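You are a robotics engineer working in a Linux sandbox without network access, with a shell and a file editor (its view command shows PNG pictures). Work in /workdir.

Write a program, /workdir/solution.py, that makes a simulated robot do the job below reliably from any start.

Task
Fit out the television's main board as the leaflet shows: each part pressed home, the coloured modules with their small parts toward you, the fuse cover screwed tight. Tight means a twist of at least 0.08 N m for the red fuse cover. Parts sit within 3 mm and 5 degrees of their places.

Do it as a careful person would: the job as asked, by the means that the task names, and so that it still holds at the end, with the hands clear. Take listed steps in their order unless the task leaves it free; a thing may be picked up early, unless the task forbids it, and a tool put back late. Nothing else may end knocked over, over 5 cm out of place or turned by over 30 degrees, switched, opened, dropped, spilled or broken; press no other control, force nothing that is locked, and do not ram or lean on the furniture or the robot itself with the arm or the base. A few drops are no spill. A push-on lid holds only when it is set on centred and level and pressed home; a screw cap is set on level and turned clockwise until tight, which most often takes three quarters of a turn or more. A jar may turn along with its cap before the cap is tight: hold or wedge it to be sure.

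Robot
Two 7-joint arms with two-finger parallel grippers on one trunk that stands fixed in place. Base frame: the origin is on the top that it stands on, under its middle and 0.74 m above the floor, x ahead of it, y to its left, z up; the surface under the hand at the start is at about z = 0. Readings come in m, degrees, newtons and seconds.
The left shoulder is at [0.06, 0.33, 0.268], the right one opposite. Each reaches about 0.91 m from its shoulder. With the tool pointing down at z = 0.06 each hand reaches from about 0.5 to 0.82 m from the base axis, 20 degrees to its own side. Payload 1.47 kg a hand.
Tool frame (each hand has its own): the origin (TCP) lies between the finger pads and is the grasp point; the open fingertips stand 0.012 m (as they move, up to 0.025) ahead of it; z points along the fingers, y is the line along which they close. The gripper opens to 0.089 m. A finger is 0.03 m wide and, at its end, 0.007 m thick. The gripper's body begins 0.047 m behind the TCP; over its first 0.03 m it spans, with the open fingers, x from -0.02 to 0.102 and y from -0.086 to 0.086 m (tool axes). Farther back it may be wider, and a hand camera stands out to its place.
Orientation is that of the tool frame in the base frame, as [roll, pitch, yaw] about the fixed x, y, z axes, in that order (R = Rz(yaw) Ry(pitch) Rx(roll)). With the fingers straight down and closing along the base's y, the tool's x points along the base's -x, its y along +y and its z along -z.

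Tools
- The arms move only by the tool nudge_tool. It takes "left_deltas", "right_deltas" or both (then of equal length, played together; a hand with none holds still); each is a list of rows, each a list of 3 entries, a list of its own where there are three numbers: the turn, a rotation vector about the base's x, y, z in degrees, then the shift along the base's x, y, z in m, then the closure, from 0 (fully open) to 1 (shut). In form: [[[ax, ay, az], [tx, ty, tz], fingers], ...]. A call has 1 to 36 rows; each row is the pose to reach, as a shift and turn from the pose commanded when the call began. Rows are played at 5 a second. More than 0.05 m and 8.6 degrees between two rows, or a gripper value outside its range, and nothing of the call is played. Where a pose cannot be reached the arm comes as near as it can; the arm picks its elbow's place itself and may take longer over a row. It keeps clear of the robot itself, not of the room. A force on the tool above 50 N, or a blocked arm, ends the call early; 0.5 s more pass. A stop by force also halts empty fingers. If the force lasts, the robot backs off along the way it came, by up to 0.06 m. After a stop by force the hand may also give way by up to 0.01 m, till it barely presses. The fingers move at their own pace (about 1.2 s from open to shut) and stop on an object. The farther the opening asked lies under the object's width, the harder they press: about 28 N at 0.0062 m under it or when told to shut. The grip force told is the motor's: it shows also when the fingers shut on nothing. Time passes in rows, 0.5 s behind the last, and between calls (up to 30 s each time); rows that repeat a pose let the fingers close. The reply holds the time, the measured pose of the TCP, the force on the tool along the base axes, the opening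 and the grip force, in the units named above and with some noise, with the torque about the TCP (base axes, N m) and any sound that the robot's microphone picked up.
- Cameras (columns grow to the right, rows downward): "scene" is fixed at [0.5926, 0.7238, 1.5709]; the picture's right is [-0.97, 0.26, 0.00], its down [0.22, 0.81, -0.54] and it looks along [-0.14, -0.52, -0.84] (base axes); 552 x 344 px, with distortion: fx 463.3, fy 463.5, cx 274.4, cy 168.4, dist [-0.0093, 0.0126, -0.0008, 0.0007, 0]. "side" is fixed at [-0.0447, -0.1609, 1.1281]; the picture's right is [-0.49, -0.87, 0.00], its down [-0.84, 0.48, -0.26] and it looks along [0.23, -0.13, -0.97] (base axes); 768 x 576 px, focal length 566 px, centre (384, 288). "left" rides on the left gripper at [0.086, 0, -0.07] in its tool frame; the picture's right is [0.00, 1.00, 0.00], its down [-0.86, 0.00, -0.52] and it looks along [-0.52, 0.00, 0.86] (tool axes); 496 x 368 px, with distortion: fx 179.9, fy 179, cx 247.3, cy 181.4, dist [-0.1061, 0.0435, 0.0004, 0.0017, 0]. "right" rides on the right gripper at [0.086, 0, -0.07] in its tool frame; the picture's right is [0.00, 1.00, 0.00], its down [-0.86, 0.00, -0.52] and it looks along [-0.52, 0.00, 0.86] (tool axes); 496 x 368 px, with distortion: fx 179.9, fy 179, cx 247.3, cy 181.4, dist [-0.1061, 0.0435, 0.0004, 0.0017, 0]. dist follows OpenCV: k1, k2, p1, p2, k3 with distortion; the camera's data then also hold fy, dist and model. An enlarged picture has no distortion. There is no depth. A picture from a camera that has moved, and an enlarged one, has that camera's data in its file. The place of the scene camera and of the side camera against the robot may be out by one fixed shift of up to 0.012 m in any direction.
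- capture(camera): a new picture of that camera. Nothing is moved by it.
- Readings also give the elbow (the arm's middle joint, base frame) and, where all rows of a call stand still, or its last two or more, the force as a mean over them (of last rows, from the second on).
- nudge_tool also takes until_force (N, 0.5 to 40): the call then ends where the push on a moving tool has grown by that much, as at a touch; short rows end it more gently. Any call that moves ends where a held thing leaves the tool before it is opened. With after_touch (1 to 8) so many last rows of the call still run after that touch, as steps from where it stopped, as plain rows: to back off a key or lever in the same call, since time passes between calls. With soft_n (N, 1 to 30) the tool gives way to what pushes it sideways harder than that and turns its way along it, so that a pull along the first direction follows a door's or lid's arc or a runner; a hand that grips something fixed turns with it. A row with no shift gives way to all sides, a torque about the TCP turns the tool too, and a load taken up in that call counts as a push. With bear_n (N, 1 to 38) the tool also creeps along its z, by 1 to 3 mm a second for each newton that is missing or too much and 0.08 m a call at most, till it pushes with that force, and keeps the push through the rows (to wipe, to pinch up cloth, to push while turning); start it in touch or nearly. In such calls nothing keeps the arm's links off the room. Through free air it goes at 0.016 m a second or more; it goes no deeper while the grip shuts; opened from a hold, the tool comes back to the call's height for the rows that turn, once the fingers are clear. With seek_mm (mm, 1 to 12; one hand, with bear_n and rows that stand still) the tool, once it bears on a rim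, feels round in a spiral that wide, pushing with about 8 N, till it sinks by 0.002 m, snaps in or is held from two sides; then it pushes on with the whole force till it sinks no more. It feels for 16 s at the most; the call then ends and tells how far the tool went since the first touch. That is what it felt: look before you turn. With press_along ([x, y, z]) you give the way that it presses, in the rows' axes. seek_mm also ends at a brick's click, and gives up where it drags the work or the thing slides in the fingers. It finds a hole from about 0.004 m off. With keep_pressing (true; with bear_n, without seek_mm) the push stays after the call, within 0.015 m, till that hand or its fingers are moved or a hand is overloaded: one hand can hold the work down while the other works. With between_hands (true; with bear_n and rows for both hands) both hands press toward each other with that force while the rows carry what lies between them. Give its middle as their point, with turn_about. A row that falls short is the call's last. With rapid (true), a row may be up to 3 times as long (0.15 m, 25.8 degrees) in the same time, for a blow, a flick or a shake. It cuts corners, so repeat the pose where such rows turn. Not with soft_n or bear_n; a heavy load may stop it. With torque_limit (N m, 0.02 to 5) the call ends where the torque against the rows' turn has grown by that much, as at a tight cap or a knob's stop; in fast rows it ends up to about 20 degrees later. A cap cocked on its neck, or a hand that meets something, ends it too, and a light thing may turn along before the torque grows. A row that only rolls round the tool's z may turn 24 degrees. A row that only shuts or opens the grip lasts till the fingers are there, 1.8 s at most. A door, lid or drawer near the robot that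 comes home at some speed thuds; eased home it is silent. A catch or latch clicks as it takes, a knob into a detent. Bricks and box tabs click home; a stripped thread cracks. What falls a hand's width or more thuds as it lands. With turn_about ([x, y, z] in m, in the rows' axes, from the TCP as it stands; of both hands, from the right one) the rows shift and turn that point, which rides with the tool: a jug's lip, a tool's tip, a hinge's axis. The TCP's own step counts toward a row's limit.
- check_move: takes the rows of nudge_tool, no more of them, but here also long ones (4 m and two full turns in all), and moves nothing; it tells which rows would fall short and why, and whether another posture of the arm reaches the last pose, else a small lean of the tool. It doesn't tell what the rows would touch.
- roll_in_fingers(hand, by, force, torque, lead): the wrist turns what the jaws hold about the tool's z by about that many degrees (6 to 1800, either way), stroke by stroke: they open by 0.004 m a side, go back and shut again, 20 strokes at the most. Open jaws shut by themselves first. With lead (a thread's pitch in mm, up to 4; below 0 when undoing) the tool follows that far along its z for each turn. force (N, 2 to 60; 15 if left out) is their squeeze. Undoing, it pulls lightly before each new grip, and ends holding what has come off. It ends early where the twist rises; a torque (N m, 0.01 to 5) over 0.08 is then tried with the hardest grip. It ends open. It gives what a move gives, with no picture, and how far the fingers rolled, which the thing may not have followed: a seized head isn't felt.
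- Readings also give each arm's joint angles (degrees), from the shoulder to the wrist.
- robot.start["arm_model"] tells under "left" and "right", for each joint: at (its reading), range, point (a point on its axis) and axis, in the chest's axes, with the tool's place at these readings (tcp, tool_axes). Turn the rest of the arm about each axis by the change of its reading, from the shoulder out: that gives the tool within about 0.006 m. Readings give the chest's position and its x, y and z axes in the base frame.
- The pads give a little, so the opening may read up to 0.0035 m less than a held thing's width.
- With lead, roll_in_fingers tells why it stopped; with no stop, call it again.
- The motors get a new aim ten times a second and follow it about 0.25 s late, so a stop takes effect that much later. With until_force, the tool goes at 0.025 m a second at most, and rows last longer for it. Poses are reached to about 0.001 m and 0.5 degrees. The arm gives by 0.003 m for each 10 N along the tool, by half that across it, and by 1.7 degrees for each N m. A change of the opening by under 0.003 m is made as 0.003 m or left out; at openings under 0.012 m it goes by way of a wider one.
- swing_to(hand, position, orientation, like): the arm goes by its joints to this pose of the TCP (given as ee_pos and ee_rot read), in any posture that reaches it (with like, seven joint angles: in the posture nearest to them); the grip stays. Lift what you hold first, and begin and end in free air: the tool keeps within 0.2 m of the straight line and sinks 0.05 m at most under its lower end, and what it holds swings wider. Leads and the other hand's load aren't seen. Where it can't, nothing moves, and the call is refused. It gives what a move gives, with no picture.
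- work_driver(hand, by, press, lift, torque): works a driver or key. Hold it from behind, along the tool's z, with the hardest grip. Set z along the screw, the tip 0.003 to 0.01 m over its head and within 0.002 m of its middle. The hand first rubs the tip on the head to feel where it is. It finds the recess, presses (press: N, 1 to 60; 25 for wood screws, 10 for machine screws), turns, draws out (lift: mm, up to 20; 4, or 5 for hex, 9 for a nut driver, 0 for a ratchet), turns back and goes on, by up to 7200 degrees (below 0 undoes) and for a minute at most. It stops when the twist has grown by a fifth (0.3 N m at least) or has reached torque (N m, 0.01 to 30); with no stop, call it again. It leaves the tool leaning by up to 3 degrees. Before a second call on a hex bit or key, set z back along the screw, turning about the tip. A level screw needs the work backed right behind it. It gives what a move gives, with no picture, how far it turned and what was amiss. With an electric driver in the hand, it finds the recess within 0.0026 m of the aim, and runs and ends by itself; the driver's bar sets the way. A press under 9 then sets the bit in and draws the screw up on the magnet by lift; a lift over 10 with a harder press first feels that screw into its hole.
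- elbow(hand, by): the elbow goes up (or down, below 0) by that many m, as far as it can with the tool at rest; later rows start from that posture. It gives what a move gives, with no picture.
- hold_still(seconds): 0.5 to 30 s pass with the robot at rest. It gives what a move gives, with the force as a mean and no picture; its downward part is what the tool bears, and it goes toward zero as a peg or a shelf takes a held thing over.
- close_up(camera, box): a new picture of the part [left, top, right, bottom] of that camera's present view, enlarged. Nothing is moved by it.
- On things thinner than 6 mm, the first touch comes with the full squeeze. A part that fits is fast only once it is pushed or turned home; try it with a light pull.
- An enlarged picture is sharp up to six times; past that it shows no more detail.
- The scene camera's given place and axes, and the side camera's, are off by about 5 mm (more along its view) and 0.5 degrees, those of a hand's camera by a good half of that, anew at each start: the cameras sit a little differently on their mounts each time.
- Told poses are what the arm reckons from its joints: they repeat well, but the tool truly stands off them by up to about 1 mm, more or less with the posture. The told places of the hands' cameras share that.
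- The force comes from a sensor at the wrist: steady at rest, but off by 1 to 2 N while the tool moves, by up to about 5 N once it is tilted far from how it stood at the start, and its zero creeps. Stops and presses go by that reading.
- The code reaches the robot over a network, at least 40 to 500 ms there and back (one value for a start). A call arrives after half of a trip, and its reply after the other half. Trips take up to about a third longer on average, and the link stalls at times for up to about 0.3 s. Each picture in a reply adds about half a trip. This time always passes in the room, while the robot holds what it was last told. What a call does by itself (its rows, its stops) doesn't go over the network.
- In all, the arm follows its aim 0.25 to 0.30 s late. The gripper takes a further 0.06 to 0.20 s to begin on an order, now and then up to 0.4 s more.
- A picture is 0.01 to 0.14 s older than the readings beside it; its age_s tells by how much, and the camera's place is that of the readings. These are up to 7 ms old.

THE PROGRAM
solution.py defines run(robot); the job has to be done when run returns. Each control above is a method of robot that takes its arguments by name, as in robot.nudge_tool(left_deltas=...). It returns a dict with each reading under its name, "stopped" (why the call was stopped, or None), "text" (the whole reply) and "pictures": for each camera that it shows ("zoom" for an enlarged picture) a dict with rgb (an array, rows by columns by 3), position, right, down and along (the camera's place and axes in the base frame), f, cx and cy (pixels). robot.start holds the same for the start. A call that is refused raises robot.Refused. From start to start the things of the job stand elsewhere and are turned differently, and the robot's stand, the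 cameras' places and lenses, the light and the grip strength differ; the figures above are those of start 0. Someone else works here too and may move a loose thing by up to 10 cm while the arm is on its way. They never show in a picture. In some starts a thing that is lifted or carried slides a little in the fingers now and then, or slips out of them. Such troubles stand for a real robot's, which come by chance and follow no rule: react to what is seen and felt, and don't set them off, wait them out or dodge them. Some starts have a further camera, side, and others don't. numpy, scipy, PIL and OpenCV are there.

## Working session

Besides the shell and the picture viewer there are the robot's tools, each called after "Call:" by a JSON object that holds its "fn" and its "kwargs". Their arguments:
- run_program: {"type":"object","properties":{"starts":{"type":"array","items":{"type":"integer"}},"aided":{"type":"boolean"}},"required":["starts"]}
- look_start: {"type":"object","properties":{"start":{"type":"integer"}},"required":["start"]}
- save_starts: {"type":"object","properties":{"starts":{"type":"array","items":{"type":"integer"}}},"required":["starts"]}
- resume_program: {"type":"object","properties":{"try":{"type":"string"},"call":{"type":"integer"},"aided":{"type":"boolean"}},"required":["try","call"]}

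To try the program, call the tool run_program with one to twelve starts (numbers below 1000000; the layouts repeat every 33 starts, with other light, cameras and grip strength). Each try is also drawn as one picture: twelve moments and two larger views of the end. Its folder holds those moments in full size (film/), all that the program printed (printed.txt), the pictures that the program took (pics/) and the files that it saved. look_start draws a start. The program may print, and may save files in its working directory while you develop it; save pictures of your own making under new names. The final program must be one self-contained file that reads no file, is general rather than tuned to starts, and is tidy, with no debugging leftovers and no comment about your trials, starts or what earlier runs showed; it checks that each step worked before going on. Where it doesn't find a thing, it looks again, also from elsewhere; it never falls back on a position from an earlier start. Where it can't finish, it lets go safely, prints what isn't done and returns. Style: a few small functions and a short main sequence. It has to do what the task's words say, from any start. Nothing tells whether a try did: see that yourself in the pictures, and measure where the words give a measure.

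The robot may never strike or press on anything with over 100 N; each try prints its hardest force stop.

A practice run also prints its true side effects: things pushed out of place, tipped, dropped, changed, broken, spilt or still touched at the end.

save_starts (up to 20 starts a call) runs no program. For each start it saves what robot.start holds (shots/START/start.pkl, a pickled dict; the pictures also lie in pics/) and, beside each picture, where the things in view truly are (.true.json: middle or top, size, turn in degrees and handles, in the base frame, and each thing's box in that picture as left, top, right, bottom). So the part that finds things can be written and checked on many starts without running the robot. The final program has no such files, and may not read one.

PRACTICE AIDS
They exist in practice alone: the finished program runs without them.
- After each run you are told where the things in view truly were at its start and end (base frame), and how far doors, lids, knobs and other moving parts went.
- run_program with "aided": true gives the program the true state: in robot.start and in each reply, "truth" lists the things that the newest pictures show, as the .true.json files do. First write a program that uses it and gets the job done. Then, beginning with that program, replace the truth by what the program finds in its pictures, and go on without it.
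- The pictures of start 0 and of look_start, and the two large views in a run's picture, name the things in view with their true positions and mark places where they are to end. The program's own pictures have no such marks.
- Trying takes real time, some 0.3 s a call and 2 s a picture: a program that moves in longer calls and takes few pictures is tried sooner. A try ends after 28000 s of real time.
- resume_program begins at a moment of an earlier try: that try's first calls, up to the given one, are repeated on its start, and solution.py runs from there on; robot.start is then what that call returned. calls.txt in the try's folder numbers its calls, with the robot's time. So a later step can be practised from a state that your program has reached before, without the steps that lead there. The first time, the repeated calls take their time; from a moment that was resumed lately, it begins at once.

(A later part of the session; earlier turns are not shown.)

```bash
cd /workdir; cat src/00_head.py src/10_geometry.py src/15_models.py src/16_palette.py src/30_vision.py
```

```text
"""Fit out the television's main board in the leaflet's order."""
import itertools
import math
from collections import Counter
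from contextlib import suppress
from dataclasses import dataclass
from functools import cache, cached_property

import cv2
import numpy as np
from scipy.optimize import least_squares
from scipy.sparse.csgraph import dijkstra
from scipy.spatial.distance import cdist
from scipy.spatial.transform import Rotation
# ---------------------------------------------------------------- poses and solids

MM = 0.001
X, Y, Z = np.eye(3)


def unit(v):
    return v / np.maximum(np.linalg.norm(v, axis=-1, keepdims=True), 1e-12)


def pose(at=(0, 0, 0), axes=np.eye(3)):
    out = np.eye(4)
    out[:3, :3], out[:3, 3] = axes, at
    return out


def turn(axis, degrees):
    return pose(axes=Rotation.from_rotvec(np.radians(degrees) * np.asarray(axis)).as_matrix())


def inverse(T):
    return pose(-T[:3, :3].T @ T[:3, 3], T[:3, :3].T)


def apply(T, points):
    return np.asarray(points) @ T[:3, :3].T + T[:3, 3]


def displaced(T, step):
    """T shifted by step[:3] and turned about its own origin by the rotation vector step[3:], in outer axes."""
    return pose(T[:3, 3] + step[:3], Rotation.from_rotvec(step[3:]).as_matrix() @ T[:3, :3])


def step_between(A, B):
    return np.r_[B[:3, 3] - A[:3, 3], Rotation.from_matrix(B[:3, :3] @ A[:3, :3].T).as_rotvec()]


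def spread(shift_mm, degrees, axes=np.eye(3), pivot=np.zeros(3)):
    """How far a pose may be out: a column for each of three shifts along the axes and three turns about them."""
    ways = np.block([[axes, np.cross(pivot, axes.T).T], [0 * axes, axes]])
    return ways * (np.r_[np.ones(3) * shift_mm * MM, np.radians(np.ones(3) * degrees)] + 1e-6)


def angle(a, b):
    """Degrees between unit vectors."""
    return np.degrees(np.arccos(np.clip((a * b).sum(-1), -1, 1)))


def lattice(xs, ys, zs=(0.0,)):
    return np.array(list(itertools.product(xs, ys, zs)))


def around(centre, radius):
    """Points all round the centre."""
    return centre + radius * unit(lattice(*[(-1, 0, 1)] * 3))


class Solid:
    """A convex body between two polygons (mm), with its faces for ray casting and its edges for matching."""

    def __init__(self, colour, low, high, bevel=0.0, smooth=False):
        self.colour, self.bevel, self.smooth = colour, bevel * MM, smooth
        low, high = np.array(low, float) * MM, np.array(high, float) * MM
        self.corners = np.vstack([low, high])
        self.middle = (self.corners.min(0) + self.corners.max(0)) / 2
        self.half = np.ptp(self.corners, axis=0) / 2
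        n = len(low)
        sides = unit(np.cross(np.roll(low, -1, 0) - low, high - low))
        lid = unit(np.cross(low[1] - low[0], low[2] - low[1]))
        self.normals = np.vstack([sides, -lid, lid])
        self.offsets = (self.normals * np.vstack([low, low[0], high[0]])).sum(1)
        rows = []
        for i in range(n):
            j = (i + 1) % n
            for a, b, face, soft in ((low[i], low[j], -lid, 0), (high[i], high[j], lid, 0),
                                     (low[i], high[i], sides[i - 1], smooth)):
                count = int(np.clip(np.round(np.linalg.norm(b - a) / (2 * MM)), smooth, 30))
                rows += [np.r_[a + (b - a) * (k + 0.5) / count, unit(b - a), sides[i], face, soft]
                         for k in range(count)]
        self.edges = np.reshape(rows, (-1, 13))

    def shifted(self, by):
        return Solid(self.colour, *np.split(self.corners / MM + by, 2), self.bevel / MM, self.smooth)

    def depth(self, eye, rays):
        """Where each ray enters, in units of its length; inf for a miss."""
        slope = rays @ self.normals.T
        reach = (self.offsets - self.normals @ eye) / np.where(np.abs(slope) < 1e-12, 1e-12, slope)
        enter = np.where(slope <= -1e-12, reach, -np.inf).max(1)
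        leave = np.where(slope > -1e-12, reach, np.inf).min(1)
        return np.where((enter <= leave) & (enter > 0), enter, np.inf)

    def outline(self, eye):
        """Points and directions of the edges that face the eye, and which of them are contours."""
        point, along, one, other, soft = np.split(self.edges, [3, 6, 9, 12], axis=1)
        faces = [((eye - point) * normal).sum(1) > 0 for normal in (one, other)]
        contour = faces[0] != faces[1]
        keep = contour | (faces[0] & (soft[:, 0] == 0))
        outward = unit(np.cross(along, eye - point))
        outward *= np.sign((outward * (one + other)).sum(1, keepdims=True))
        outward = np.where(contour[:, None], outward, unit(one + other))
        core = (one + other) / (1 + (one * other).sum(1, keepdims=True))
        return point[keep], (self.bevel * (outward - core))[keep], along[keep], contour[keep]


def span(extent):
    return (-extent / 2, extent / 2) if np.isscalar(extent) else extent


def block(colour, x, y, z, at=(0, 0), bevel=0.0):
    """A box; each extent is a range, or a size about the middle."""
    (x0, x1), (y0, y1) = np.add(span(x), at[0]), np.add(span(y), at[1])
    low, high = ([(x0, y0, h), (x1, y0, h), (x1, y1, h), (x0, y1, h)] for h in span(z))
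    return Solid(colour, low, high, bevel)


def drum(colour, diameter, z, at=(0, 0), bevel=0.0, top=None):
    """An upright cylinder, or a cone that narrows to the diameter top."""
    angles = np.arange(24) * np.pi / 12
    circle = np.c_[np.cos(angles), np.sin(angles)] * 1.004 / 2
    low, high = (np.c_[circle * d + at, np.full(24, h)] for d, h in zip((diameter, top or diameter), z))
    return Solid(colour, low, high, bevel, smooth=True)


def paint(solid):
    """A patch of colour that has no edges to match."""
    solid.edges = np.empty((0, 13))
    return solid


def cast(bodies, eye, rays):
    """Depth and colour of the first solid on each ray; bodies are (solids, pose) pairs."""
    depth, colour = np.full(len(rays), np.inf), np.full(len(rays), -1)
    lengths = np.linalg.norm(rays, axis=1)
    for solids, T in bodies:
        start, ways = apply(inverse(T), eye), rays @ T[:3, :3]
        for solid in solids:
            to = solid.middle - start
            near = np.flatnonzero(to @ to - (ways @ to / lengths) ** 2 <= solid.half @ solid.half)
            found = solid.depth(start, ways[near])
            first = found < depth[near]
            depth[near[first]], colour[near[first]] = found[first], solid.colour
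    return depth, colour


class Skin:
    """Points spread evenly over what shows of some solids from six sides; each stands for the same area."""

    def __init__(self, solids, count=400):
        corners = np.vstack([solid.corners for solid in solids])
        low, size = corners.min(0), np.ptp(corners, axis=0)
        self.area, rows = 2 * size @ np.roll(size, 1) / count, []
        for normal in (X, Y, Z, -X, -Y, -Z):
            counts = np.where(normal, 1, np.ceil(size / np.sqrt(self.area))).astype(int)
            eye = low + size / 2 + 50 * normal
            rays = low + size * (np.array(list(np.ndindex(*counts))) + 0.5) / counts - eye
            depth, colour = cast([(solids, np.eye(4))], eye, rays)
            hit = np.isfinite(depth)
            rows.append(np.c_[eye + rays[hit] * depth[hit, None], np.tile(normal, (hit.sum(), 1)), colour[hit]])
        self.points, self.normals, colours = np.split(np.vstack(rows), [3, 6], axis=1)
        self.colours = colours[:, 0].astype(int)
# ---------------------------------------------------------------- the parts and the bench, in mm
# A part's frame lies in the middle of its foot: x across its thickness, y along its width, z up.

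WOOD, SLATE, CIRCUIT, PAPER, BLACK, METAL, WHITE, RED, ORANGE, COPPER, YELLOW, GREEN, BLUE, UNKNOWN = range(14)


@dataclass(eq=False)
class Kind:
    name: str
    solids: list
    socket: list
    marks: tuple = ()           # details that tell its ends apart
    handles: tuple = ()         # what it may be held by besides its widest faces
    seat: float = 29.0          # height of its foot once home
    mouth: float = 37.0         # height of its foot where it first meets the board's fittings
    entry: float = 7.0          # how near it is to its seat once it is surely inside its socket
    lean: float = 16.0          # degrees that the tool may lean as it puts the part in
    ways: int = 2               # how many ways round it may go in
    push: float = 38.0          # newtons that it is pressed with at most
    snaps: bool = True          # whether it is heard to go home

    def __post_init__(self):
        corners = np.vstack([solid.corners for solid in self.solids])
        self.middle = Z * corners[:, 2].max() / 2
        self.half = np.abs(corners - self.middle).max(0)
        self.corners, self.radius = corners, np.linalg.norm(corners - self.middle, axis=1).max()
        self.hull = block(UNKNOWN, *(2 * self.half[:2] / MM + 2), (0, 2 * self.half[2] / MM + 1))
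        self.skin = Skin(self.solids)
        self.round, self.thin = self.ways > 2, self.half[0] < 7 * MM
        self.bulk = np.prod(2 * self.half / MM) ** (2 / 3)      # about the area of one side, in square mm
        self.spins = np.array([turn(Z, 360 * way / self.ways) for way in range(self.ways)])


@dataclass(eq=False)
class Part:
    kind: Kind
    pose: np.ndarray
    home: bool = False

    @property
    def middle(self):
        return apply(self.pose, self.kind.middle)

    def overlaps(self, other):
        return (np.abs(apply(inverse(other.pose), self.middle) - other.kind.middle) < other.kind.half + 2 * MM).all()


def collar(colour, x, y, wall=2.4, top=37):
    """A socket's frame; the hollow is drawn as a thin lid."""
    return [block(colour, x, y, (29, top)), block(UNKNOWN, x - 2 * wall, y - 2 * wall, (top, top + 0.02))]


def ring(colour, outer, inner, top):
    return [drum(colour, outer, (29, top)), drum(UNKNOWN, inner, (top, top + 0.02))]


def module(name, colour):
    card, head = block(colour, 1.6, 44.2, (7.5, 48.5)), block(colour, 12, 46, (39.2, 49), bevel=1.2)
    sill, tongue = block(colour, 7, 44.2, (7, 12), bevel=0.4), block(YELLOW, 5, 36.5, (0, 7), bevel=1.1)
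    small_parts = paint(block(UNKNOWN, (-0.9, -0.8), 42, (13, 38)))
    return Kind(f"{name} module", [card, head, sill, tongue, small_parts], collar(colour, 11.6, 44, wall=2.7),
                handles=(sill,), lean=46, ways=1)


MODULES = {name: module(name, colour) for name, colour in
           dict(blue=BLUE, yellow=YELLOW, red=RED, white=WHITE, green=GREEN).items()}
FLYBACK = Kind("flyback transformer",
               [drum(BLACK, 32, (7, 47.8)), drum(BLACK, 32, (47.8, 51), top=26), drum(RED, 12, (51, 58)),
                drum(RED, 12, (58, 60), top=8), block(YELLOW, 17, 23, (0, 7), bevel=0.8),
                *(block(BLACK, 10.5, 10, (10, 45.7), at=(0, y), bevel=1.2) for y in (-18, 18))],
               collar(BLACK, 23.6, 29.6))
SINK = Kind("heat sink", [block(METAL, 9, 18, (0, 34)), paint(block(METAL, 3, 31, (0, 34))),
                          *(block(METAL, 18, 1.2, (0, 34), at=(0, y)) for y in (-15.4, -12.2, -9, 9, 12.2, 15.4))],
            [block(METAL, 4.3, 10.2, (29, 48.8))], marks=(block(UNKNOWN, 6.4, 12.4, (-0.05, 0)),), mouth=49)
VENTS = tuple(drum(BLACK, 3.45, (55, 55.05), at=(0, y)) for y in (-15.1, 0, 15.1))
CAN = Kind("shield can", [block(COPPER, 25.4, 55.4, (0, 55), bevel=0.3), *VENTS],
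           collar(METAL, 30.4, 60.6, wall=1.9, top=34.2), marks=VENTS,
           seat=28.2, mouth=79, entry=2.8, push=12, snaps=False)
CAPACITOR = Kind("capacitor", [drum(BLUE, 24.5, (0, 41.8), bevel=1), drum(METAL, 19, (41.8, 42))],
                 ring(METAL, 32, 25.8, 39), mouth=39, ways=12)
TUNER = Kind("tuner", [block(METAL, 18, 54, (6.5, 46.6), bevel=0.5), block(YELLOW, 7.3, 44.5, (0, 6.5), bevel=0.8)],
             collar(BLACK, 13.6, 51.7))
RELAY = Kind("relay", [block(ORANGE, 17.6, 21.6, (11.5, 35), bevel=1.2), block(BLACK, 18, 22, (7, 11.5), bevel=0.5),
                       block(YELLOW, 11.5, 14.5, (0, 7), bevel=0.8)], collar(BLACK, 17.7, 21.4))
FUSE = Kind("fuse", [drum(WHITE, 6, (6, 26)), *(drum(METAL, 6.3, z, bevel=0.5) for z in ((0, 6), (26, 32)))],
            ring(BLACK, 13.9, 6.7, 48), seat=30, mouth=48, entry=2.5, lean=61, ways=12, push=12, snaps=False)
COVER = Kind("fuse cover", [drum(RED, 23.2, (0, 27.5))], [], marks=(drum(UNKNOWN, 15, (-0.05, 0)),),
             seat=41.5, mouth=62, entry=10, lean=1, ways=12, push=3, snaps=False)
POWER = Kind("power transformer",
             [block(BLACK, 16.3, 44, (7, 45)), block(YELLOW, 35.5, 28.8, (14.4, 37.3), bevel=3),
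              block(YELLOW, 20.5, 26.5, (0, 7), bevel=0.8),
              *(block(BLACK, 35.6, 31.5, z) for z in ((7, 8.6), (12.7, 14.4), (37.3, 39.1)))], collar(BLACK, 27.7, 33.7))

# The leaflet's steps, with each socket's place from the middle of the board.
STEPS = [(MODULES["blue"], (72.6, -8.9)), (MODULES["yellow"], (72.6, 58.3)), (MODULES["red"], (72.6, 125.4)),
         (FLYBACK, (72.6, -128.1)), (SINK, (72.6, -70.0)), (SINK, (5.5, -22.0)),
         (MODULES["white"], (5.5, 45.2)), (MODULES["green"], (5.5, 122.2)), (CAN, (5.5, 45.2)), (CAN, (5.5, 122.2)),
         (CAPACITOR, (5.5, -78.1)), (CAPACITOR, (5.5, -130.2)), (TUNER, (-65.6, 120.1)),
         (RELAY, (-65.6, 54.9)), (RELAY, (-65.6, 7.9)), (FUSE, (-65.6, -45.2)), (COVER, (-65.6, -45.2)),
         (POWER, (-65.6, -118.3))]
KINDS = Counter(kind for kind, _ in STEPS)

FRAME = [block(CIRCUIT, 211, 331, (27, 29)),
         *(block(BLUE, 221, 16.5, (0, 32), at=(0, y), bevel=0.8) for y in (-173.7, 173.7)),
         *(block(BLUE, 221, 16, (0, 27), at=(0, y)) for y in (-158, 158)),
         *(drum(METAL, 16, (32, 36.5), at=(x, y), bevel=0.6) for x in (-98.3, 98.3) for y in (-169.3, 169.3))]
SOCKETS = [solid.shifted((*at, 0)) for kind, at in STEPS for solid in kind.socket]
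BOARD = FRAME + SOCKETS
TRAYS = [block(SLATE, (-99.5, 75.3), (237, 418), (0, 6)), block(SLATE, (-99.5, 36), (-416, -238), (0, 6))]
NESTS = [*(block(SLATE, 13, 47, (6, 13.5), at) for at in ((-13, 282), (47, 282), (-13, 368), (47, 368), (-73, 368))),
         *(block(SLATE, 22, 26, (6, 13.5), at=(-72.5, y)) for y in (-268, -325)),
         block(SLATE, 16, 55, (6, 13.5), at=(-73, 282)), block(SLATE, 28, 33, (6, 13.5), at=(-2, -277)),
         block(SLATE, 32, 37, (6, 13.5), at=(-2, -366.5)), drum(SLATE, 16, (6, 18.5), at=(-73, -385))]
RACKS = [(list(MODULES.values()), [(-13, 282, 7), (47, 282, 7), (-13, 368, 7), (47, 368, 7), (-73, 368, 7)]),
         ([FUSE], [(-73, -385, 6)])]
TABLE = [block(WOOD, (-415, 435), (-575, 1500), (-40, 0))]
WALLS = [block(UNKNOWN, (437, 600), (-700, 1500), (0, 1500)), block(UNKNOWN, (-900, 600), (-700, -577), (0, 1500))]
SURROUNDS = WALLS + [block(UNKNOWN, (-130, 170), (505, 1200), (0, 25)), block(UNKNOWN, (140, 435), (650, 1300), (0, 300))]
# The leaflet on its stand, in a frame that leans back as it does.
LEAFLET = [Solid(PAPER, *([(0, y, 0), (168, y, 91), (0, y, 302)] for y in (210, -210)))]
LEAFLET_LEAN = turn(Y, 28.5)
LEAFLET_ENDS, CLUTTER = lattice([50], (-210, 210), [30]) * MM, lattice((-60, 20, 100), [520]) * MM
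# How each colour looks beside the bench's wood: shades of a mean tone (see View.tones) and its three spreads.
PALETTE = {
    WOOD: [(-0.18, 0.02, 0.02, 0.21, 0.03, 0.03), (0.07, 0.00, 0.01, 0.18, 0.03, 0.03)],
    SLATE: [(-0.44, -0.15, -0.27, 0.23, 0.03, 0.03)],
    CIRCUIT: [(-0.18, 0.14, 0.23, 0.20, 0.03, 0.05), (-0.11, 0.09, 0.11, 0.22, 0.03, 0.05),
              (0.14, 0.02, -0.04, 0.19, 0.03, 0.05), (0.48, -0.08, -0.18, 0.20, 0.04, 0.04)],
    PAPER: [(-0.46, 0.10, 0.05, 0.21, 0.04, 0.06), (-0.03, -0.02, -0.06, 0.22, 0.03, 0.05),
            (0.33, -0.12, -0.20, 0.29, 0.03, 0.03)],
    BLACK: [(-1.17, 0.00, -0.08, 0.31, 0.06, 0.09), (-0.70, -0.12, -0.24, 0.34, 0.03, 0.04)],
    METAL: [(0.09, -0.12, -0.18, 0.23, 0.03, 0.04), (0.49, -0.15, -0.23, 0.24, 0.03, 0.04)],
    WHITE: [(-0.34, -0.11, -0.17, 0.31, 0.03, 0.04), (-0.15, -0.05, -0.09, 0.20, 0.03, 0.04),
            (0.20, -0.11, -0.17, 0.22, 0.03, 0.04), (0.64, -0.14, -0.22, 0.17, 0.03, 0.03)],
    RED: [(-0.86, 0.78, -0.04, 0.25, 0.15, 0.08), (-0.20, 0.72, -0.19, 0.24, 0.15, 0.04)],
    ORANGE: [(-0.33, 0.42, 0.48, 0.29, 0.03, 0.08), (-0.11, 0.33, 0.24, 0.27, 0.04, 0.08),
             (0.30, 0.08, -0.06, 0.20, 0.08, 0.10)],
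    COPPER: [(-0.62, 0.27, 0.47, 0.16, 0.03, 0.08), (-0.04, 0.13, 0.24, 0.25, 0.04, 0.04),
             (0.56, -0.04, 0.09, 0.16, 0.07, 0.06)],
    YELLOW: [(-0.52, 0.10, 0.70, 0.25, 0.05, 0.27), (0.18, 0.02, 0.52, 0.20, 0.03, 0.12)],
    GREEN: [(-0.10, -0.64, 0.14, 0.34, 0.14, 0.09)],
    BLUE: [(-0.33, -0.36, -0.66, 0.23, 0.03, 0.03), (-0.14, -0.29, -0.58, 0.28, 0.03, 0.04)],
}
# ---------------------------------------------------------------- pictures

def sample(image, pixels):
    return cv2.remap(image, pixels.astype(np.float32), None, cv2.INTER_LINEAR, borderMode=cv2.BORDER_REPLICATE)


class View:
    """An enlarged (so undistorted) picture, the pose of its camera and the robot's limbs that may be in it."""

    def __init__(self, picture, arm, limbs):
        axes = Rotation.from_matrix(np.column_stack([picture[k] for k in ("right", "down", "along")]))
        self.told = pose(picture["position"] + arm.offset, axes.as_matrix())
        self.pose, self.wood, self.limbs = self.told @ arm.mount, arm.wood, limbs
        self.f, self.centre = picture["f"], np.array([picture["cx"], picture["cy"]])
        self.rgb = picture["rgb"].astype(np.float32)
        self.size = np.array(self.rgb.shape[1::-1])
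        self.columns, self.rows = self.size // 2        # of the grid on which colours are judged
        self.grid = np.stack(np.meshgrid(np.arange(self.columns), np.arange(self.rows)), -1) * 2 + 0.5

    @property
    def eye(self):
        return self.pose[:3, 3]

    @cached_property
    def slopes(self):
        level = cv2.GaussianBlur(np.log(self.rgb + 25), (0, 0), 0.8)
        return [cv2.Scharr(level, -1, *order, scale=1 / 32) for order in ((1, 0), (0, 1))]

    @cached_property
    def tones(self):
        """Brightness, red against green and green against blue on the grid, as logarithms."""
        return np.log(sample(self.rgb, self.grid).reshape(-1, 3) + 10) @ [[1 / 3, 1, 0], [1 / 3, -1, 1], [1 / 3, 0, -1]]

    @cached_property
    def likeness(self):
        """How well each colour suits each point of the grid: 0 for the best one, down to -4."""
        tones = (self.tones - self.wood).T.astype(np.float32, order="C")

        def chance(shade):
            off = sum(((tone - mean) / width) ** 2 for tone, mean, width in zip(tones, shade, shade[3:]))
            return (1 + off / 7) ** -5 / math.prod(shade[3:])

        chances = np.array([sum(map(chance, shades)) / len(shades) for shades in PALETTE.values()])
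        return np.vstack([np.log(chances / chances.max(0) + 0.02), np.full_like(tones[0], -0.7)])

    def project(self, points):
        local = apply(inverse(self.pose), points)
        return local[..., :2] / np.maximum(local[..., 2:], 1e-6) * self.f + self.centre

    def rays(self):
        flat = (self.grid.reshape(-1, 2) - self.centre) / self.f
        return np.c_[flat, np.ones(len(flat))] @ self.pose[:3, :3].T

    def shows(self, points, border):
        pixels = self.project(points)
        return ((pixels > border) & (pixels < self.size - 1 - border)).all(-1)


class Sight:
    """A view, the depth that the known bodies have in it and how well they explain its colours."""

    def __init__(self, view, bodies):
        self.view, self.rays = view, view.rays()
        self.depth, self.colour = np.full(len(self.rays), 10.0), np.full(len(self.rays), UNKNOWN)
        self.add(view.limbs + bodies)

    def add(self, bodies):
        depth, colour = cast(bodies, self.view.eye, self.rays)
        self.colour, self.depth = np.where(depth < self.depth, colour, self.colour), np.minimum(depth, self.depth)
        self.__dict__.pop("explained", None)

    @cached_property
    def explained(self):
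        colours = self.colour.astype(np.uint8).reshape(self.view.rows, -1)
        borders = cv2.morphologyEx(colours, cv2.MORPH_GRADIENT, np.ones((3, 3), np.uint8)).ravel() > 0
        like = np.take_along_axis(self.view.likeness, self.colour[None], 0)[0]
        return np.where(borders | (self.colour == PAPER), np.maximum(like, -0.7), like)

    def spots(self, points):
        """The grid's index for points in the camera's axes (x, y, z first), and whether they are in plain view."""
        view, depth = self.view, np.maximum(points[2], 1e-3)
        column, row = (((points[k] / depth * view.f + view.centre[k] + 0.5) / 2).astype(np.int32) for k in (0, 1))
        inside = (column > 1) & (column < view.columns - 2) & (row > 1) & (row < view.rows - 2)
        index = (row * view.columns + column) * inside
        return index, inside & (depth < self.depth[index] + 3 * MM)

    def sees(self, points):
        return self.spots(apply(inverse(self.view.pose), points).T)[1]

    def judge(self, skin, poses):
        """For each pose: how much better than the known bodies the skin explains the view, and its area in view."""
        local = (inverse(self.view.pose) @ poses)[:, :3].astype(np.float32)
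        points = np.c_[skin.points, np.ones(len(skin.points))].T.astype(np.float32)
        index, seen = self.spots(local.transpose(1, 0, 2) @ points)
        to_eye = -unit(np.einsum("nij,ni->nj", local[:, :, :3], local[:, :, 3]))
        mirrors = (skin.colours == METAL) & (poses[:, 2, :3] @ skin.normals.T < 0.5)
        area = np.maximum(to_eye @ skin.normals.T, 0) * (seen & ~mirrors) * skin.area / MM ** 2
        return np.array([(area * (self.view.likeness[skin.colours, index] - self.explained[index])).sum(1), area.sum(1)])


class Edges:
    """A model's edge points that a sight shows, and the steps in the picture within so many mm across them."""

    def __init__(self, sight, solids, T, reach, body=()):
        view = self.view = sight.view
        eye = apply(inverse(T), view.eye)
        point, inset, along, contour = (np.concatenate(a) for a in zip(*(solid.outline(eye) for solid in solids)))
        keep = np.flatnonzero(sight.sees(apply(T, point)))
        depth, _ = cast([([*solids, *body], np.eye(4))], eye, point[keep] - eye)
        keep = keep[(1 - depth) * np.linalg.norm(point[keep] - eye, axis=1) < 0.3 * MM]
        self.points, self.weight = (point + inset)[keep], np.where(contour[keep], 1.0, 0.5)
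        if len(keep):
            self.width = max(2, round(reach * MM * view.f / np.linalg.norm(self.points - eye, axis=1).mean()))
            self.search(apply(T, self.points), along[keep] @ T[:3, :3].T)

    def search(self, points, along):
        self.pixels = self.view.project(points)
        tangent = unit(self.view.project(points + along * 0.1 * MM) - self.pixels)
        self.normal = tangent[:, ::-1] * [1, -1]
        offsets = np.arange(-self.width - 1, self.width + 2)
        lines = self.pixels[:, None] + offsets[:, None] * self.normal[:, None]
        du, dv = (sum(sample(image, lines + k * tangent[:, None]) for k in (-2, 0, 2)) / 3 for image in self.view.slopes)
        across, lengthwise = (((du * way[:, :1, None] + dv * way[:, 1:, None]) ** 2).sum(2)
                              for way in (self.normal, tangent))
        step = np.sqrt(np.maximum(across - 3 * lengthwise, 0))
        before, here, after = step[:, :-2], step[:, 1:-1], step[:, 2:]
        peak = (here > before) & (here >= after)
        self.where = offsets[1:-1] + peak * 0.5 * (before - after) / np.minimum(before - 2 * here + after, -1e-9)
        self.strength = peak * here ** 2 / (here ** 2 + 0.03 ** 2)

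    def pull(self, T, narrow):
        """The normal equations that draw the pose to the nearest steps, and how much of the edges has one."""
        view, world, sigma = self.view, apply(T, self.points), max(0.7, narrow * self.width)
        now = view.project(world)
        miss = self.where - ((now - self.pixels) * self.normal).sum(1, keepdims=True)
        share = self.strength * np.exp(-0.5 * (miss / sigma) ** 2)
        support = share.sum(1)
        miss = (share * miss).sum(1) / (support + 1e-9)
        trust = self.weight * support / (support + 0.15) / (2 * sigma) ** 2
        gradient = np.c_[self.normal * view.f, -(self.normal * (now - view.centre)).sum(1)] @ view.pose[:3, :3].T
        gradient /= (world - view.eye) @ view.pose[:3, 2:3]
        jacobian = np.c_[gradient, np.cross(world - T[:3, 3], gradient)]
        return jacobian.T @ (jacobian * trust[:, None]), jacobian.T @ (miss * trust), self.weight @ share.max(1)


def edges_in(sights, *model):
    return [edges for sight in sights if len((edges := Edges(sight, *model)).points)]


def align(solids, T, sights, leeway, reaches=(3, 1.5, 0.8)):
    """Move a model onto the edges in the sights; returns its pose and the share of its edges that was found."""
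    prior, stiffness = T, np.linalg.inv(leeway @ leeway.T)
    for reach in reaches:
        groups = edges_in(sights, solids, T, reach)
        if not groups:
            return T, 0.0
        for narrow in (0.6, 0.45, 0.35, 0.3, 0.3):
            matrix, pull, found = map(sum, zip(*(edges.pull(T, narrow) for edges in groups)))
            T = displaced(T, np.linalg.solve(matrix + stiffness, pull + stiffness @ step_between(T, prior)))
    return T, found / (sum(edges.weight.sum() for edges in groups) + 3)


def solve_mount(views, seen, board):
    """The camera's mount and the board's pose that best explain where each view has seen the board."""
    marks = lattice((-0.09, 0, 0.09), (-0.16, -0.05, 0.05, 0.16), (0.034,))
    leeway = np.r_[spread(3, 0.3).diagonal(), spread([50, 50, 0.5], [0.05, 0.05, 5]).diagonal()]

    def bearings(camera, T):
        return unit(apply(inverse(camera) @ T, marks))

    def misses(x):
        mount, T = displaced(np.eye(4), x[:6]), displaced(board, x[6:])
        errors = [bearings(view.told @ mount, T) - bearings(view.pose, where) for view, where in zip(views, seen)]
        return np.r_[np.ravel(errors) / 0.003, x / leeway]

    x = least_squares(misses, np.zeros(12), x_scale=leeway).x
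    return displaced(np.eye(4), x[:6]), displaced(board, x[6:])
```

```bash
cd /workdir; cat src/35_search.py src/40_motion.py
```

```text
# ---------------------------------------------------------------- finding things

RNG = np.random.default_rng(0)
WELL_SEEN, BARELY_SEEN = 0.52, 0.28       # shares of a model's edges that are found in pictures
DAPPLED = 0.115                           # more contrast than a module's bare side has
UPRIGHT, LYING, UPSIDE_DOWN = [np.eye(4)], [turn(Y, 90), turn(Y, -90), turn(X, 90)], [turn(X, 180)]
ANY_REST = UPRIGHT + LYING + UPSIDE_DOWN
QUARTER_TURNS = [pose(axes=axes) for axes in Rotation.create_group("O").as_matrix().round()]
CARD = lattice([0], np.linspace(-19, 19, 57), np.linspace(14, 37, 35)).reshape(57, 35, 3) * MM
BENCH_SKIN, BOARD_SKIN, LEAFLET_SKIN = Skin(FRAME + TRAYS, 1500), Skin(BOARD, 9000), Skin(LEAFLET, 600)


def judge(skin, poses, sights):
    return sum(sight.judge(skin, poses) for sight in sights)


def climb(skin, poses, sights, leeway, keeps=(32, 20, 14, 10, 8, 8, 6, 6)):
    """Shake the best of the poses, ever more gently, toward the colours in the sights; the best come first."""
    gains = np.concatenate([judge(skin, poses[k:k + 400], sights)[0] for k in range(0, len(poses), 400)])
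    for stage, keep in enumerate(keeps):
        trials = np.repeat(poses[np.argsort(-gains)[:keep]], 14, axis=0)
        steps = RNG.normal(size=(len(trials), 6)) @ leeway.T * 0.78 ** stage
        steps[::14] = 0
        turns = Rotation.from_rotvec(steps[:, 3:]).as_matrix()
        arms = trials[:, :3, :3] @ skin.points.mean(0)
        trials[:, :3, 3] += steps[:, :3] + arms - np.einsum("nij,nj->ni", turns, arms)
        trials[:, :3, :3] = turns @ trials[:, :3, :3]
        gains = judge(skin, trials, sights)[0].reshape(-1, 14)
        poses, gains = trials[gains.argmax(1) + np.arange(0, len(trials), 14)], gains.max(1)
    return poses[np.argsort(-gains)]


def resting(kind, feet, rests, step=15):
    """The poses in which a part rests over points of the floor, at every so many degrees of heading."""
    ways = [pose(((kind.middle - kind.corners) @ rest[2, :3]).max() * Z) @ turn(Z, yaw) @ rest @ pose(-kind.middle)
            for rest in rests for yaw in range(0, 360, step)]
    return np.concatenate([pose(foot) @ np.array(ways) for foot in feet])


def floor_under(bodies, points):
    """The points dropped onto the bodies, and the colour that each lands on."""
    eye = np.array([0.3, -0.1, 100.0])
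    rays = points * [1, 1, 0] - eye
    depth, colour = cast(bodies, eye, rays)
    return eye + rays * np.minimum(depth, 2)[:, None], colour


def hot_spots(kind, floor, sight, count):
    """The points of the floor over which the sight shows most of the part's colours."""
    size, heights = np.sqrt(kind.bulk) * MM, np.array([kind.half[0], *kind.half[2] * np.array([1, 1.8])])
    view, probes = sight.view, (floor + heights[:, None, None] * Z).reshape(-1, 3)
    colours = [colour for colour in PALETTE if np.mean(kind.skin.colours == colour) > 0.2]
    width = max(2, round(0.35 * size * view.f / np.median(sight.depth)))
    gain = (view.likeness[colours].max(0) - sight.explained).reshape(view.rows, -1)
    gain = cv2.blur(gain, (width, width)) - 2 * np.maximum(0, cv2.blur(gain, (4 * width, 4 * width)))
    index, seen = sight.spots(apply(inverse(view.pose), probes).T)
    found, heat = [], (seen * gain.ravel()[index]).reshape(3, -1).max(0)
    while len(found) < count and heat.max(initial=0) > 0.5:
        found.append(floor[heat.argmax()])
        heat[np.linalg.norm(floor - found[-1], axis=1) < 30 * MM] = 0
    return found


def stands_out(kind, T, sights):
    """Whether the colours end where the part does; the fuse would fit into any pale patch otherwise."""
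    shifts = [pose(shift * MM) for shift in (0 * Z, 8 * Y, -8 * Y, 28 * Z, -28 * Z)]
    here, *beside = judge(kind.skin, T @ np.array(shifts), sights)[0]
    return kind is not FUSE or max(beside) < 0.4 * here


def pick_out(kinds, floor, sight, rests, visited):
    """The plainest sign of a part of these kinds over the floor's points, away from the visited places; or None."""
    best, found = 40, None
    for place in visited:
        floor = floor[np.linalg.norm(floor[:, :2] - place[:2], axis=1) > 15 * MM]
    for kind in kinds:
        for foot in hot_spots(kind, floor, sight, 2):
            T = climb(kind.skin, resting(kind, [foot], rests), [sight], spread([6, 6, 1], [0, 0, 12]))[0]
            plainness = sight.judge(kind.skin, T[None])[:, 0] @ [1, -0.4 if kind.thin else -0.8]
            fresh = all(np.linalg.norm(apply(T, kind.middle) - place) > 15 * MM for place in visited)
            if plainness > best and fresh and stands_out(kind, T, [sight]):
                best, found = plainness, Part(kind, T)
    return found


@cache
def twins(kind):
    """The distinct turns after which a part, or its main solid, fills about the same space."""
    found = [np.eye(4)]
    for box, twist in itertools.product((kind, kind.solids[0]), QUARTER_TURNS):
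        twin = pose(box.middle) @ twist @ pose(-box.middle)
        apart = np.abs(np.array(found)[:, None] @ kind.spins - twin)[..., 2 * kind.round:].max((2, 3))
        if apart.min() > 3 * MM and np.abs(np.abs(twist[:3, :3]) @ box.half - box.half).max() < 3.1 * MM:
            found.append(twin)
    return np.array(found)


def sunk(kind, T):
    """How many mm of a part would be under the bench's top."""
    return max(0, -apply(T, kind.corners)[:, 2].min() / MM)


def merit(kind, T, support, sights):
    """How likely a pose is: by the share of its edges that was found, its colours, its marks and how it rests."""
    gain, area = judge(kind.skin, T[None], sights)[:, 0]
    marks = edges_in(sights, kind.marks, T, 1.0, kind.solids) if kind.marks else []
    shown = sum(edges.pull(T, 0.6)[2] - 0.3 * edges.weight.sum() for edges in marks)
    return (4 * support + gain / (0.5 * area + 0.5 * len(sights) * kind.bulk)
            + 2 * shown / (sum(edges.weight.sum() for edges in marks) + 8)
            + 0.6 * (np.abs(T[2, :3]).max() > 0.9995) - 0.3 * max(0, sunk(kind, T) - 2))


def colours_agree(kind, T, sights):
    gain, area = judge(kind.skin, T[None], sights)[:, 0]
    return gain >= 0.3 * area - 100


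def unspun(kind, T, like):
    """The pose, with a round part turned about its axis so that its y lies as in the other pose."""
    x = unit(np.cross(like[:3, 1], T[:3, 2]))
    return pose(T[:3, 3], np.column_stack([x, np.cross(T[:3, 2], x), T[:3, 2]])) if kind.round else T


def plumb(kind, T):
    """The pose turned about the part's middle so that its steepest axis is vertical."""
    axis = T[:3, np.abs(T[2, :3]).argmax()]
    return displaced(T @ pose(kind.middle), np.r_[0, 0, 0, np.cross(axis, Z) / axis[2]]) @ pose(-kind.middle)


def pinpoint(kind, guesses, sights, tumbled=False):
    """The pose of a part in close sights, from guesses at it, and the share of its edges that was found."""
    if tumbled:
        middle = apply(guesses[0], kind.middle)
        guesses = np.array([pose(middle, axes) @ pose(-kind.middle) for axes in Rotation.random(600, RNG).as_matrix()])
    leeway = spread(6, 15) if tumbled else spread([6, 6, 3], [4, 4, 12])
    poses = climb(kind.skin, guesses, sights, leeway, keeps=(60, 40, 24, 16, 12, 10, 8, 8, 6))

    def best_of(starts):
        fits = [align(kind.solids, T, sights, spread(4, 8)) for T in starts]
        fits += [align(kind.solids, plumb(kind, T), sights, spread(4, [0.1, 0.1, 8])) for T, _ in fits]
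        return max(fits, key=lambda fit: merit(kind, *fit, sights))

    T, support = best_of(best_of([*poses[:4], guesses[0]])[0] @ twins(kind))
    if kind is FUSE and T[2, 2] < 0:
        T = T @ pose(2 * kind.middle) @ turn(X, 180)
    level = np.cross(T[:3, 2], Z if abs(T[2, 2]) < 0.95 else X)
    return unspun(kind, T, pose(axes=np.column_stack([X, level, Z]))), support


def grounded(kind, T, support, floor, sights):
    """The pose, slid along the line of sight till the part rests at the floor's height, if it fits as well there."""
    ray = apply(T, kind.middle) - sights[0].view.eye
    slid = pose(ray * (floor - apply(T, kind.corners)[:, 2].min()) / ray[2]) @ T
    fit = align(kind.solids, slid, sights, spread([3, 3, 0.4], [0.5, 0.5, 3]))
    return fit if fit[1] > support - 0.03 else (T, support)


def facing(kind, T, sight):
    """How plainly a sight shows a module's small parts on the side where the pose has them; below 0 if on the other."""
    eye, spots = apply(inverse(T), sight.view.eye), CARD.reshape(-1, 3)
    depth, _ = cast([(kind.solids, np.eye(4))], eye, spots - eye)
    shown = ((1 - depth) * abs(eye[0]) < 1.2 * MM) & sight.sees(apply(T, spots))
    shown = cv2.erode(shown.reshape(CARD.shape[:2]).astype(np.float32), np.ones((5, 5)))
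    level = np.dstack([np.log(sample(sight.view.rgb, sight.view.project(apply(T, CARD))) + 20), np.ones_like(shown)])
    fine, coarse = (cv2.GaussianBlur(level * shown[..., None], (0, 0), width) + 1e-9 for width in (1.2, 4))
    contrast = np.linalg.norm(fine / fine[..., 3:] - coarse / coarse[..., 3:], axis=2)
    return -np.sign(eye[0]) * ((contrast - DAPPLED) * shown).mean()


def recognise(kinds, guess, feet, sights):
    """The part, of one of the kinds, that close sights show where the guess is or over the feet; or None."""
    starts = {kind: np.concatenate([guess.pose[None], resting(kind, feet, ANY_REST)]) for kind in kinds}
    gains = {kind: judge(kind.skin, climb(kind.skin, poses, sights, spread([6, 6, 3], [4, 4, 12])), sights)[0].max()
             for kind, poses in starts.items()}
    most, fits = max(*gains.values(), 1), []

    def score(fit):
        return merit(*fit, sights) + 3 * judge(fit[0].skin, fit[1][None], sights)[0, 0] / most

    for tumbled in (False, True):
        fits += [(kind, *pinpoint(kind, starts[kind], sights, tumbled))
                 for kind in sorted(kinds, key=gains.get)[-3:] if gains[kind] > 0.5 * most]
        if not fits:
            return None
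        kind, T, support = max(fits, key=score)
        if support > WELL_SEEN:
            break
    T, support = grounded(kind, T, support, feet[0][2], sights)
    gain, area = judge(kind.skin, T[None], sights)[:, 0]
    plain = gain > max(0.5 * area, 0.7 * len(sights) * kind.bulk) and support + 0.1 * min(3, gain / area) > WELL_SEEN
    if kind in MODULES.values() and sum(facing(kind, T, sight) for sight in sights) < 0:
        T = T @ turn(Z, 180)
    return Part(kind, T) if plain and sunk(kind, T) < 4 and stands_out(kind, T, sights) else None


def find_board(sights):
    """The board with its trays, anywhere before the robot."""
    headings = np.array([turn(Z, yaw) for yaw in range(-24, 25, 8)])
    poses = np.concatenate([pose(at) @ headings for at in lattice(np.arange(0.15, 0.6, 0.025), np.arange(-0.6, 0.5, 0.025))])
    T = climb(BENCH_SKIN, poses, sights, spread([10, 10, 0], [0, 0, 3]), keeps=(8, 6, 4, 3, 2, 2, 2, 2, 1))[0]
    return align(BOARD + TRAYS, T, sights, spread([8, 8, 0], [0, 0, 2]), (8, 4))


def find_leaflet(board, sights):
    """The leaflet behind the board, in its own leaning frame."""
    places = lattice(np.arange(0.1, 0.35, 0.03), np.arange(-0.3, 0.31, 0.03))
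    T = climb(LEAFLET_SKIN, np.array([board @ pose(at) @ LEAFLET_LEAN for at in places]), sights,
              spread([10, 10, 0], [0, 0, 3]), keeps=(8, 6, 4, 3, 2, 2))[0]
    return max((align(LEAFLET, pose(back * board[:3, 0]) @ T, sights, spread([20, 20, 0], [0, 0, 5]), (20, 10, 5, 3))
                for back in np.arange(-0.12, 0.121, 0.02)), key=lambda fit: fit[1])
# ---------------------------------------------------------------- moving an arm

GENTLE_HOP = 70 * MM


class Setback(Exception):
    """A step didn't go as planned."""


class NoWay(Setback):
    """No clear way was found for an arm."""


class NotFound(Setback):
    """A search all over the bench didn't turn a part up."""


class Arm:
    def __init__(self, robot, side):
        self.robot, self.side = robot, side
        self.mount = np.eye(4)      # the camera's true pose from its told one
        self.offset = np.zeros(3)   # the hand's true place from its told one
        self.wood = np.zeros(3)     # the tone of the bench in its camera
        self.closure, self.snapped = 0.0, False
        self.part = self.grasp = None
        self.barred = []            # tool poses that the robot wouldn't go to
        self.read(robot.start)

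    def read(self, reply):
        def reading(name):
            return np.array(reply[f"{self.side}_{name}"], float)

        axes = Rotation.from_euler("xyz", reading("ee_rot"), degrees=True).as_matrix()
        self.tcp = pose(reading("ee_pos") + self.offset, axes)
        self.joints = reading("joint angles") * SENSE[self.side]
        self.force, self.opening = reading("contact_force"), float(reading("opening"))
        self.stopped = reply.get("stopped")
        self.snapped |= any(line.startswith("heard") and "snap" in line for line in reply.get("text", "").split("\n"))
        return reply

    def call(self, control, **arguments):
        self.stopped = None
        try:
            reply = self.read(getattr(self.robot, control)(**arguments))
        except self.robot.Refused as refusal:
            raise Setback(f"{control} was refused: {refusal}") from None
        if self.part and self.opening < 0.4 * self.grasp.width:
            lost, self.part = self.part, None
            raise Setback(f"the {lost.kind.name} slipped out of the fingers")
        return reply

    def hand(self):
        """The balls of the gripper and of what it holds."""
        if not self.part:
            return hand_balls(self.opening)
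        return hand_balls(self.opening, apply(inverse(self.grasp.tool), self.part.kind.skin.points[::5]))

    def play(self, steps, **options):
        rows = [[np.degrees(step[3:]).tolist(), step[:3].tolist(), self.closure] for step in steps]
        self.call("nudge_tool", **{f"{self.side}_deltas": rows}, **options)

    def shift(self, by):
        """Move by so much and come to rest, so that the force reads true."""
        self.play([np.r_[by, 0, 0, 0]] * 3)

    def slide(self, goal, pace=25 * MM, **options):
        """Go straight to the goal, so far a row."""
        step = step_between(self.tcp, goal)
        count = int(np.clip(np.ceil(max(np.linalg.norm(step[:3]) / pace, np.degrees(np.linalg.norm(step[3:])) / 6)), 1, 35))
        self.play([step * min(1, row / count) for row in range(1, count + 2)], **options)

    def feel_way(self, goal, force=8):
        """Go to the goal through what should be free air, but for a touch at the very end."""
        self.slide(goal, until_force=force)
        short = np.linalg.norm(self.tcp[:3, 3] - goal[:3, 3])
        if self.stopped:
            if short > 2.5 * MM:
                raise Setback(f"the {self.side} hand met something: {self.stopped}")
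            self.shift(0.7 * MM * Z)
        elif short > 4 * MM:
            self.barred.append(goal)
            raise Setback(f"the {self.side} hand fell short")

    def shuns(self, T):
        steps = (step_between(T, other) for other in self.barred)
        return any(np.linalg.norm(step[:2]) < 25 * MM and np.linalg.norm(step[3:]) < 0.4 for step in steps)

    def set_opening(self, opening):
        self.closure = float(np.clip(1 - opening / WIDEST, 0, 1))
        self.play([np.zeros(6)])

    def swing(self, joints):
        """One straight move of the joints; it fails unless the whole arm arrives."""
        goal = tool_pose(self.side, joints)
        self.call("swing_to", hand=self.side, position=goal[:3, 3].tolist(), like=(joints * SENSE[self.side]).tolist(),
                  orientation=Rotation.from_matrix(goal[:3, :3]).as_euler("xyz", degrees=True).tolist())
        misses = np.linalg.norm(np.subtract(*arm_balls(self.side, np.array([joints, self.joints]), BODY_BALLS)), axis=1)
        if self.stopped or misses[-1] > 12 * MM or misses.max() > 45 * MM:
            raise Setback(f"the {self.side} arm didn't arrive: {self.stopped}")

    def hops(self, goal, least):
        """Split a straight move of the joints till the tool's place and tilt change evenly in each piece.

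        The robot keeps to the straight move only then. A part is carried in short pieces, which are gentler.
        """
        if self.part:
            load = apply(inverse(self.grasp.tool), self.part.kind.middle[None])
            track = arm_balls(self.side, np.linspace(self.joints, goal, 20), load)[:, -1]
            least += int(np.linalg.norm(np.diff(track, axis=0), axis=1).sum() / GENTLE_HOP)
        for count in range(least, least + 11):
            line = np.linspace(self.joints, goal, 8 * count + 1)
            tools = links(self.side, line)[:, 7] @ TOOL
            path = np.c_[tools[:, :3, 3], tools[:, 2, :3]]
            even = np.concatenate([np.linspace(a, b, 9)[:-1] for a, b in zip(path[::8], path[8::8])])
            stray, tilt = (even - path[:-1])[:, :3], angle(unit(even[:, 3:]), path[:-1, 3:])
            if np.linalg.norm(stray, axis=1).max() < 0.1 and stray[:, 2].max() < 0.035 and tilt.max() < 4:
                break
        return line[8::8]

    def picture(self, points=None):
        """An enlarged picture that takes in the points, or the whole view."""
        lens = self.robot.start["pictures"][self.side]
        size = np.array(lens["rgb"].shape[1::-1])
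        low, high = np.zeros(2), size
        if points is not None:
            local = apply(inverse(self.tcp @ CAMERA @ self.mount), points)
            flat = np.clip(local[:, :2] / np.maximum(local[:, 2:], 0.01), -1.4, 1.4)
            bulge = np.polyval([*lens["dist"][1::-1], 1], (flat ** 2).sum(1, keepdims=True))
            pixels = flat * bulge * lens["f"] + [lens["cx"], lens["cy"]]
            low = np.clip(pixels.min(0), 0, size - 20)
            high = np.clip(pixels.max(0), low + 20, size)
        return self.robot.close_up(camera=self.side, box=np.round([*low, *high]).astype(int).tolist())["pictures"]["zoom"]
```

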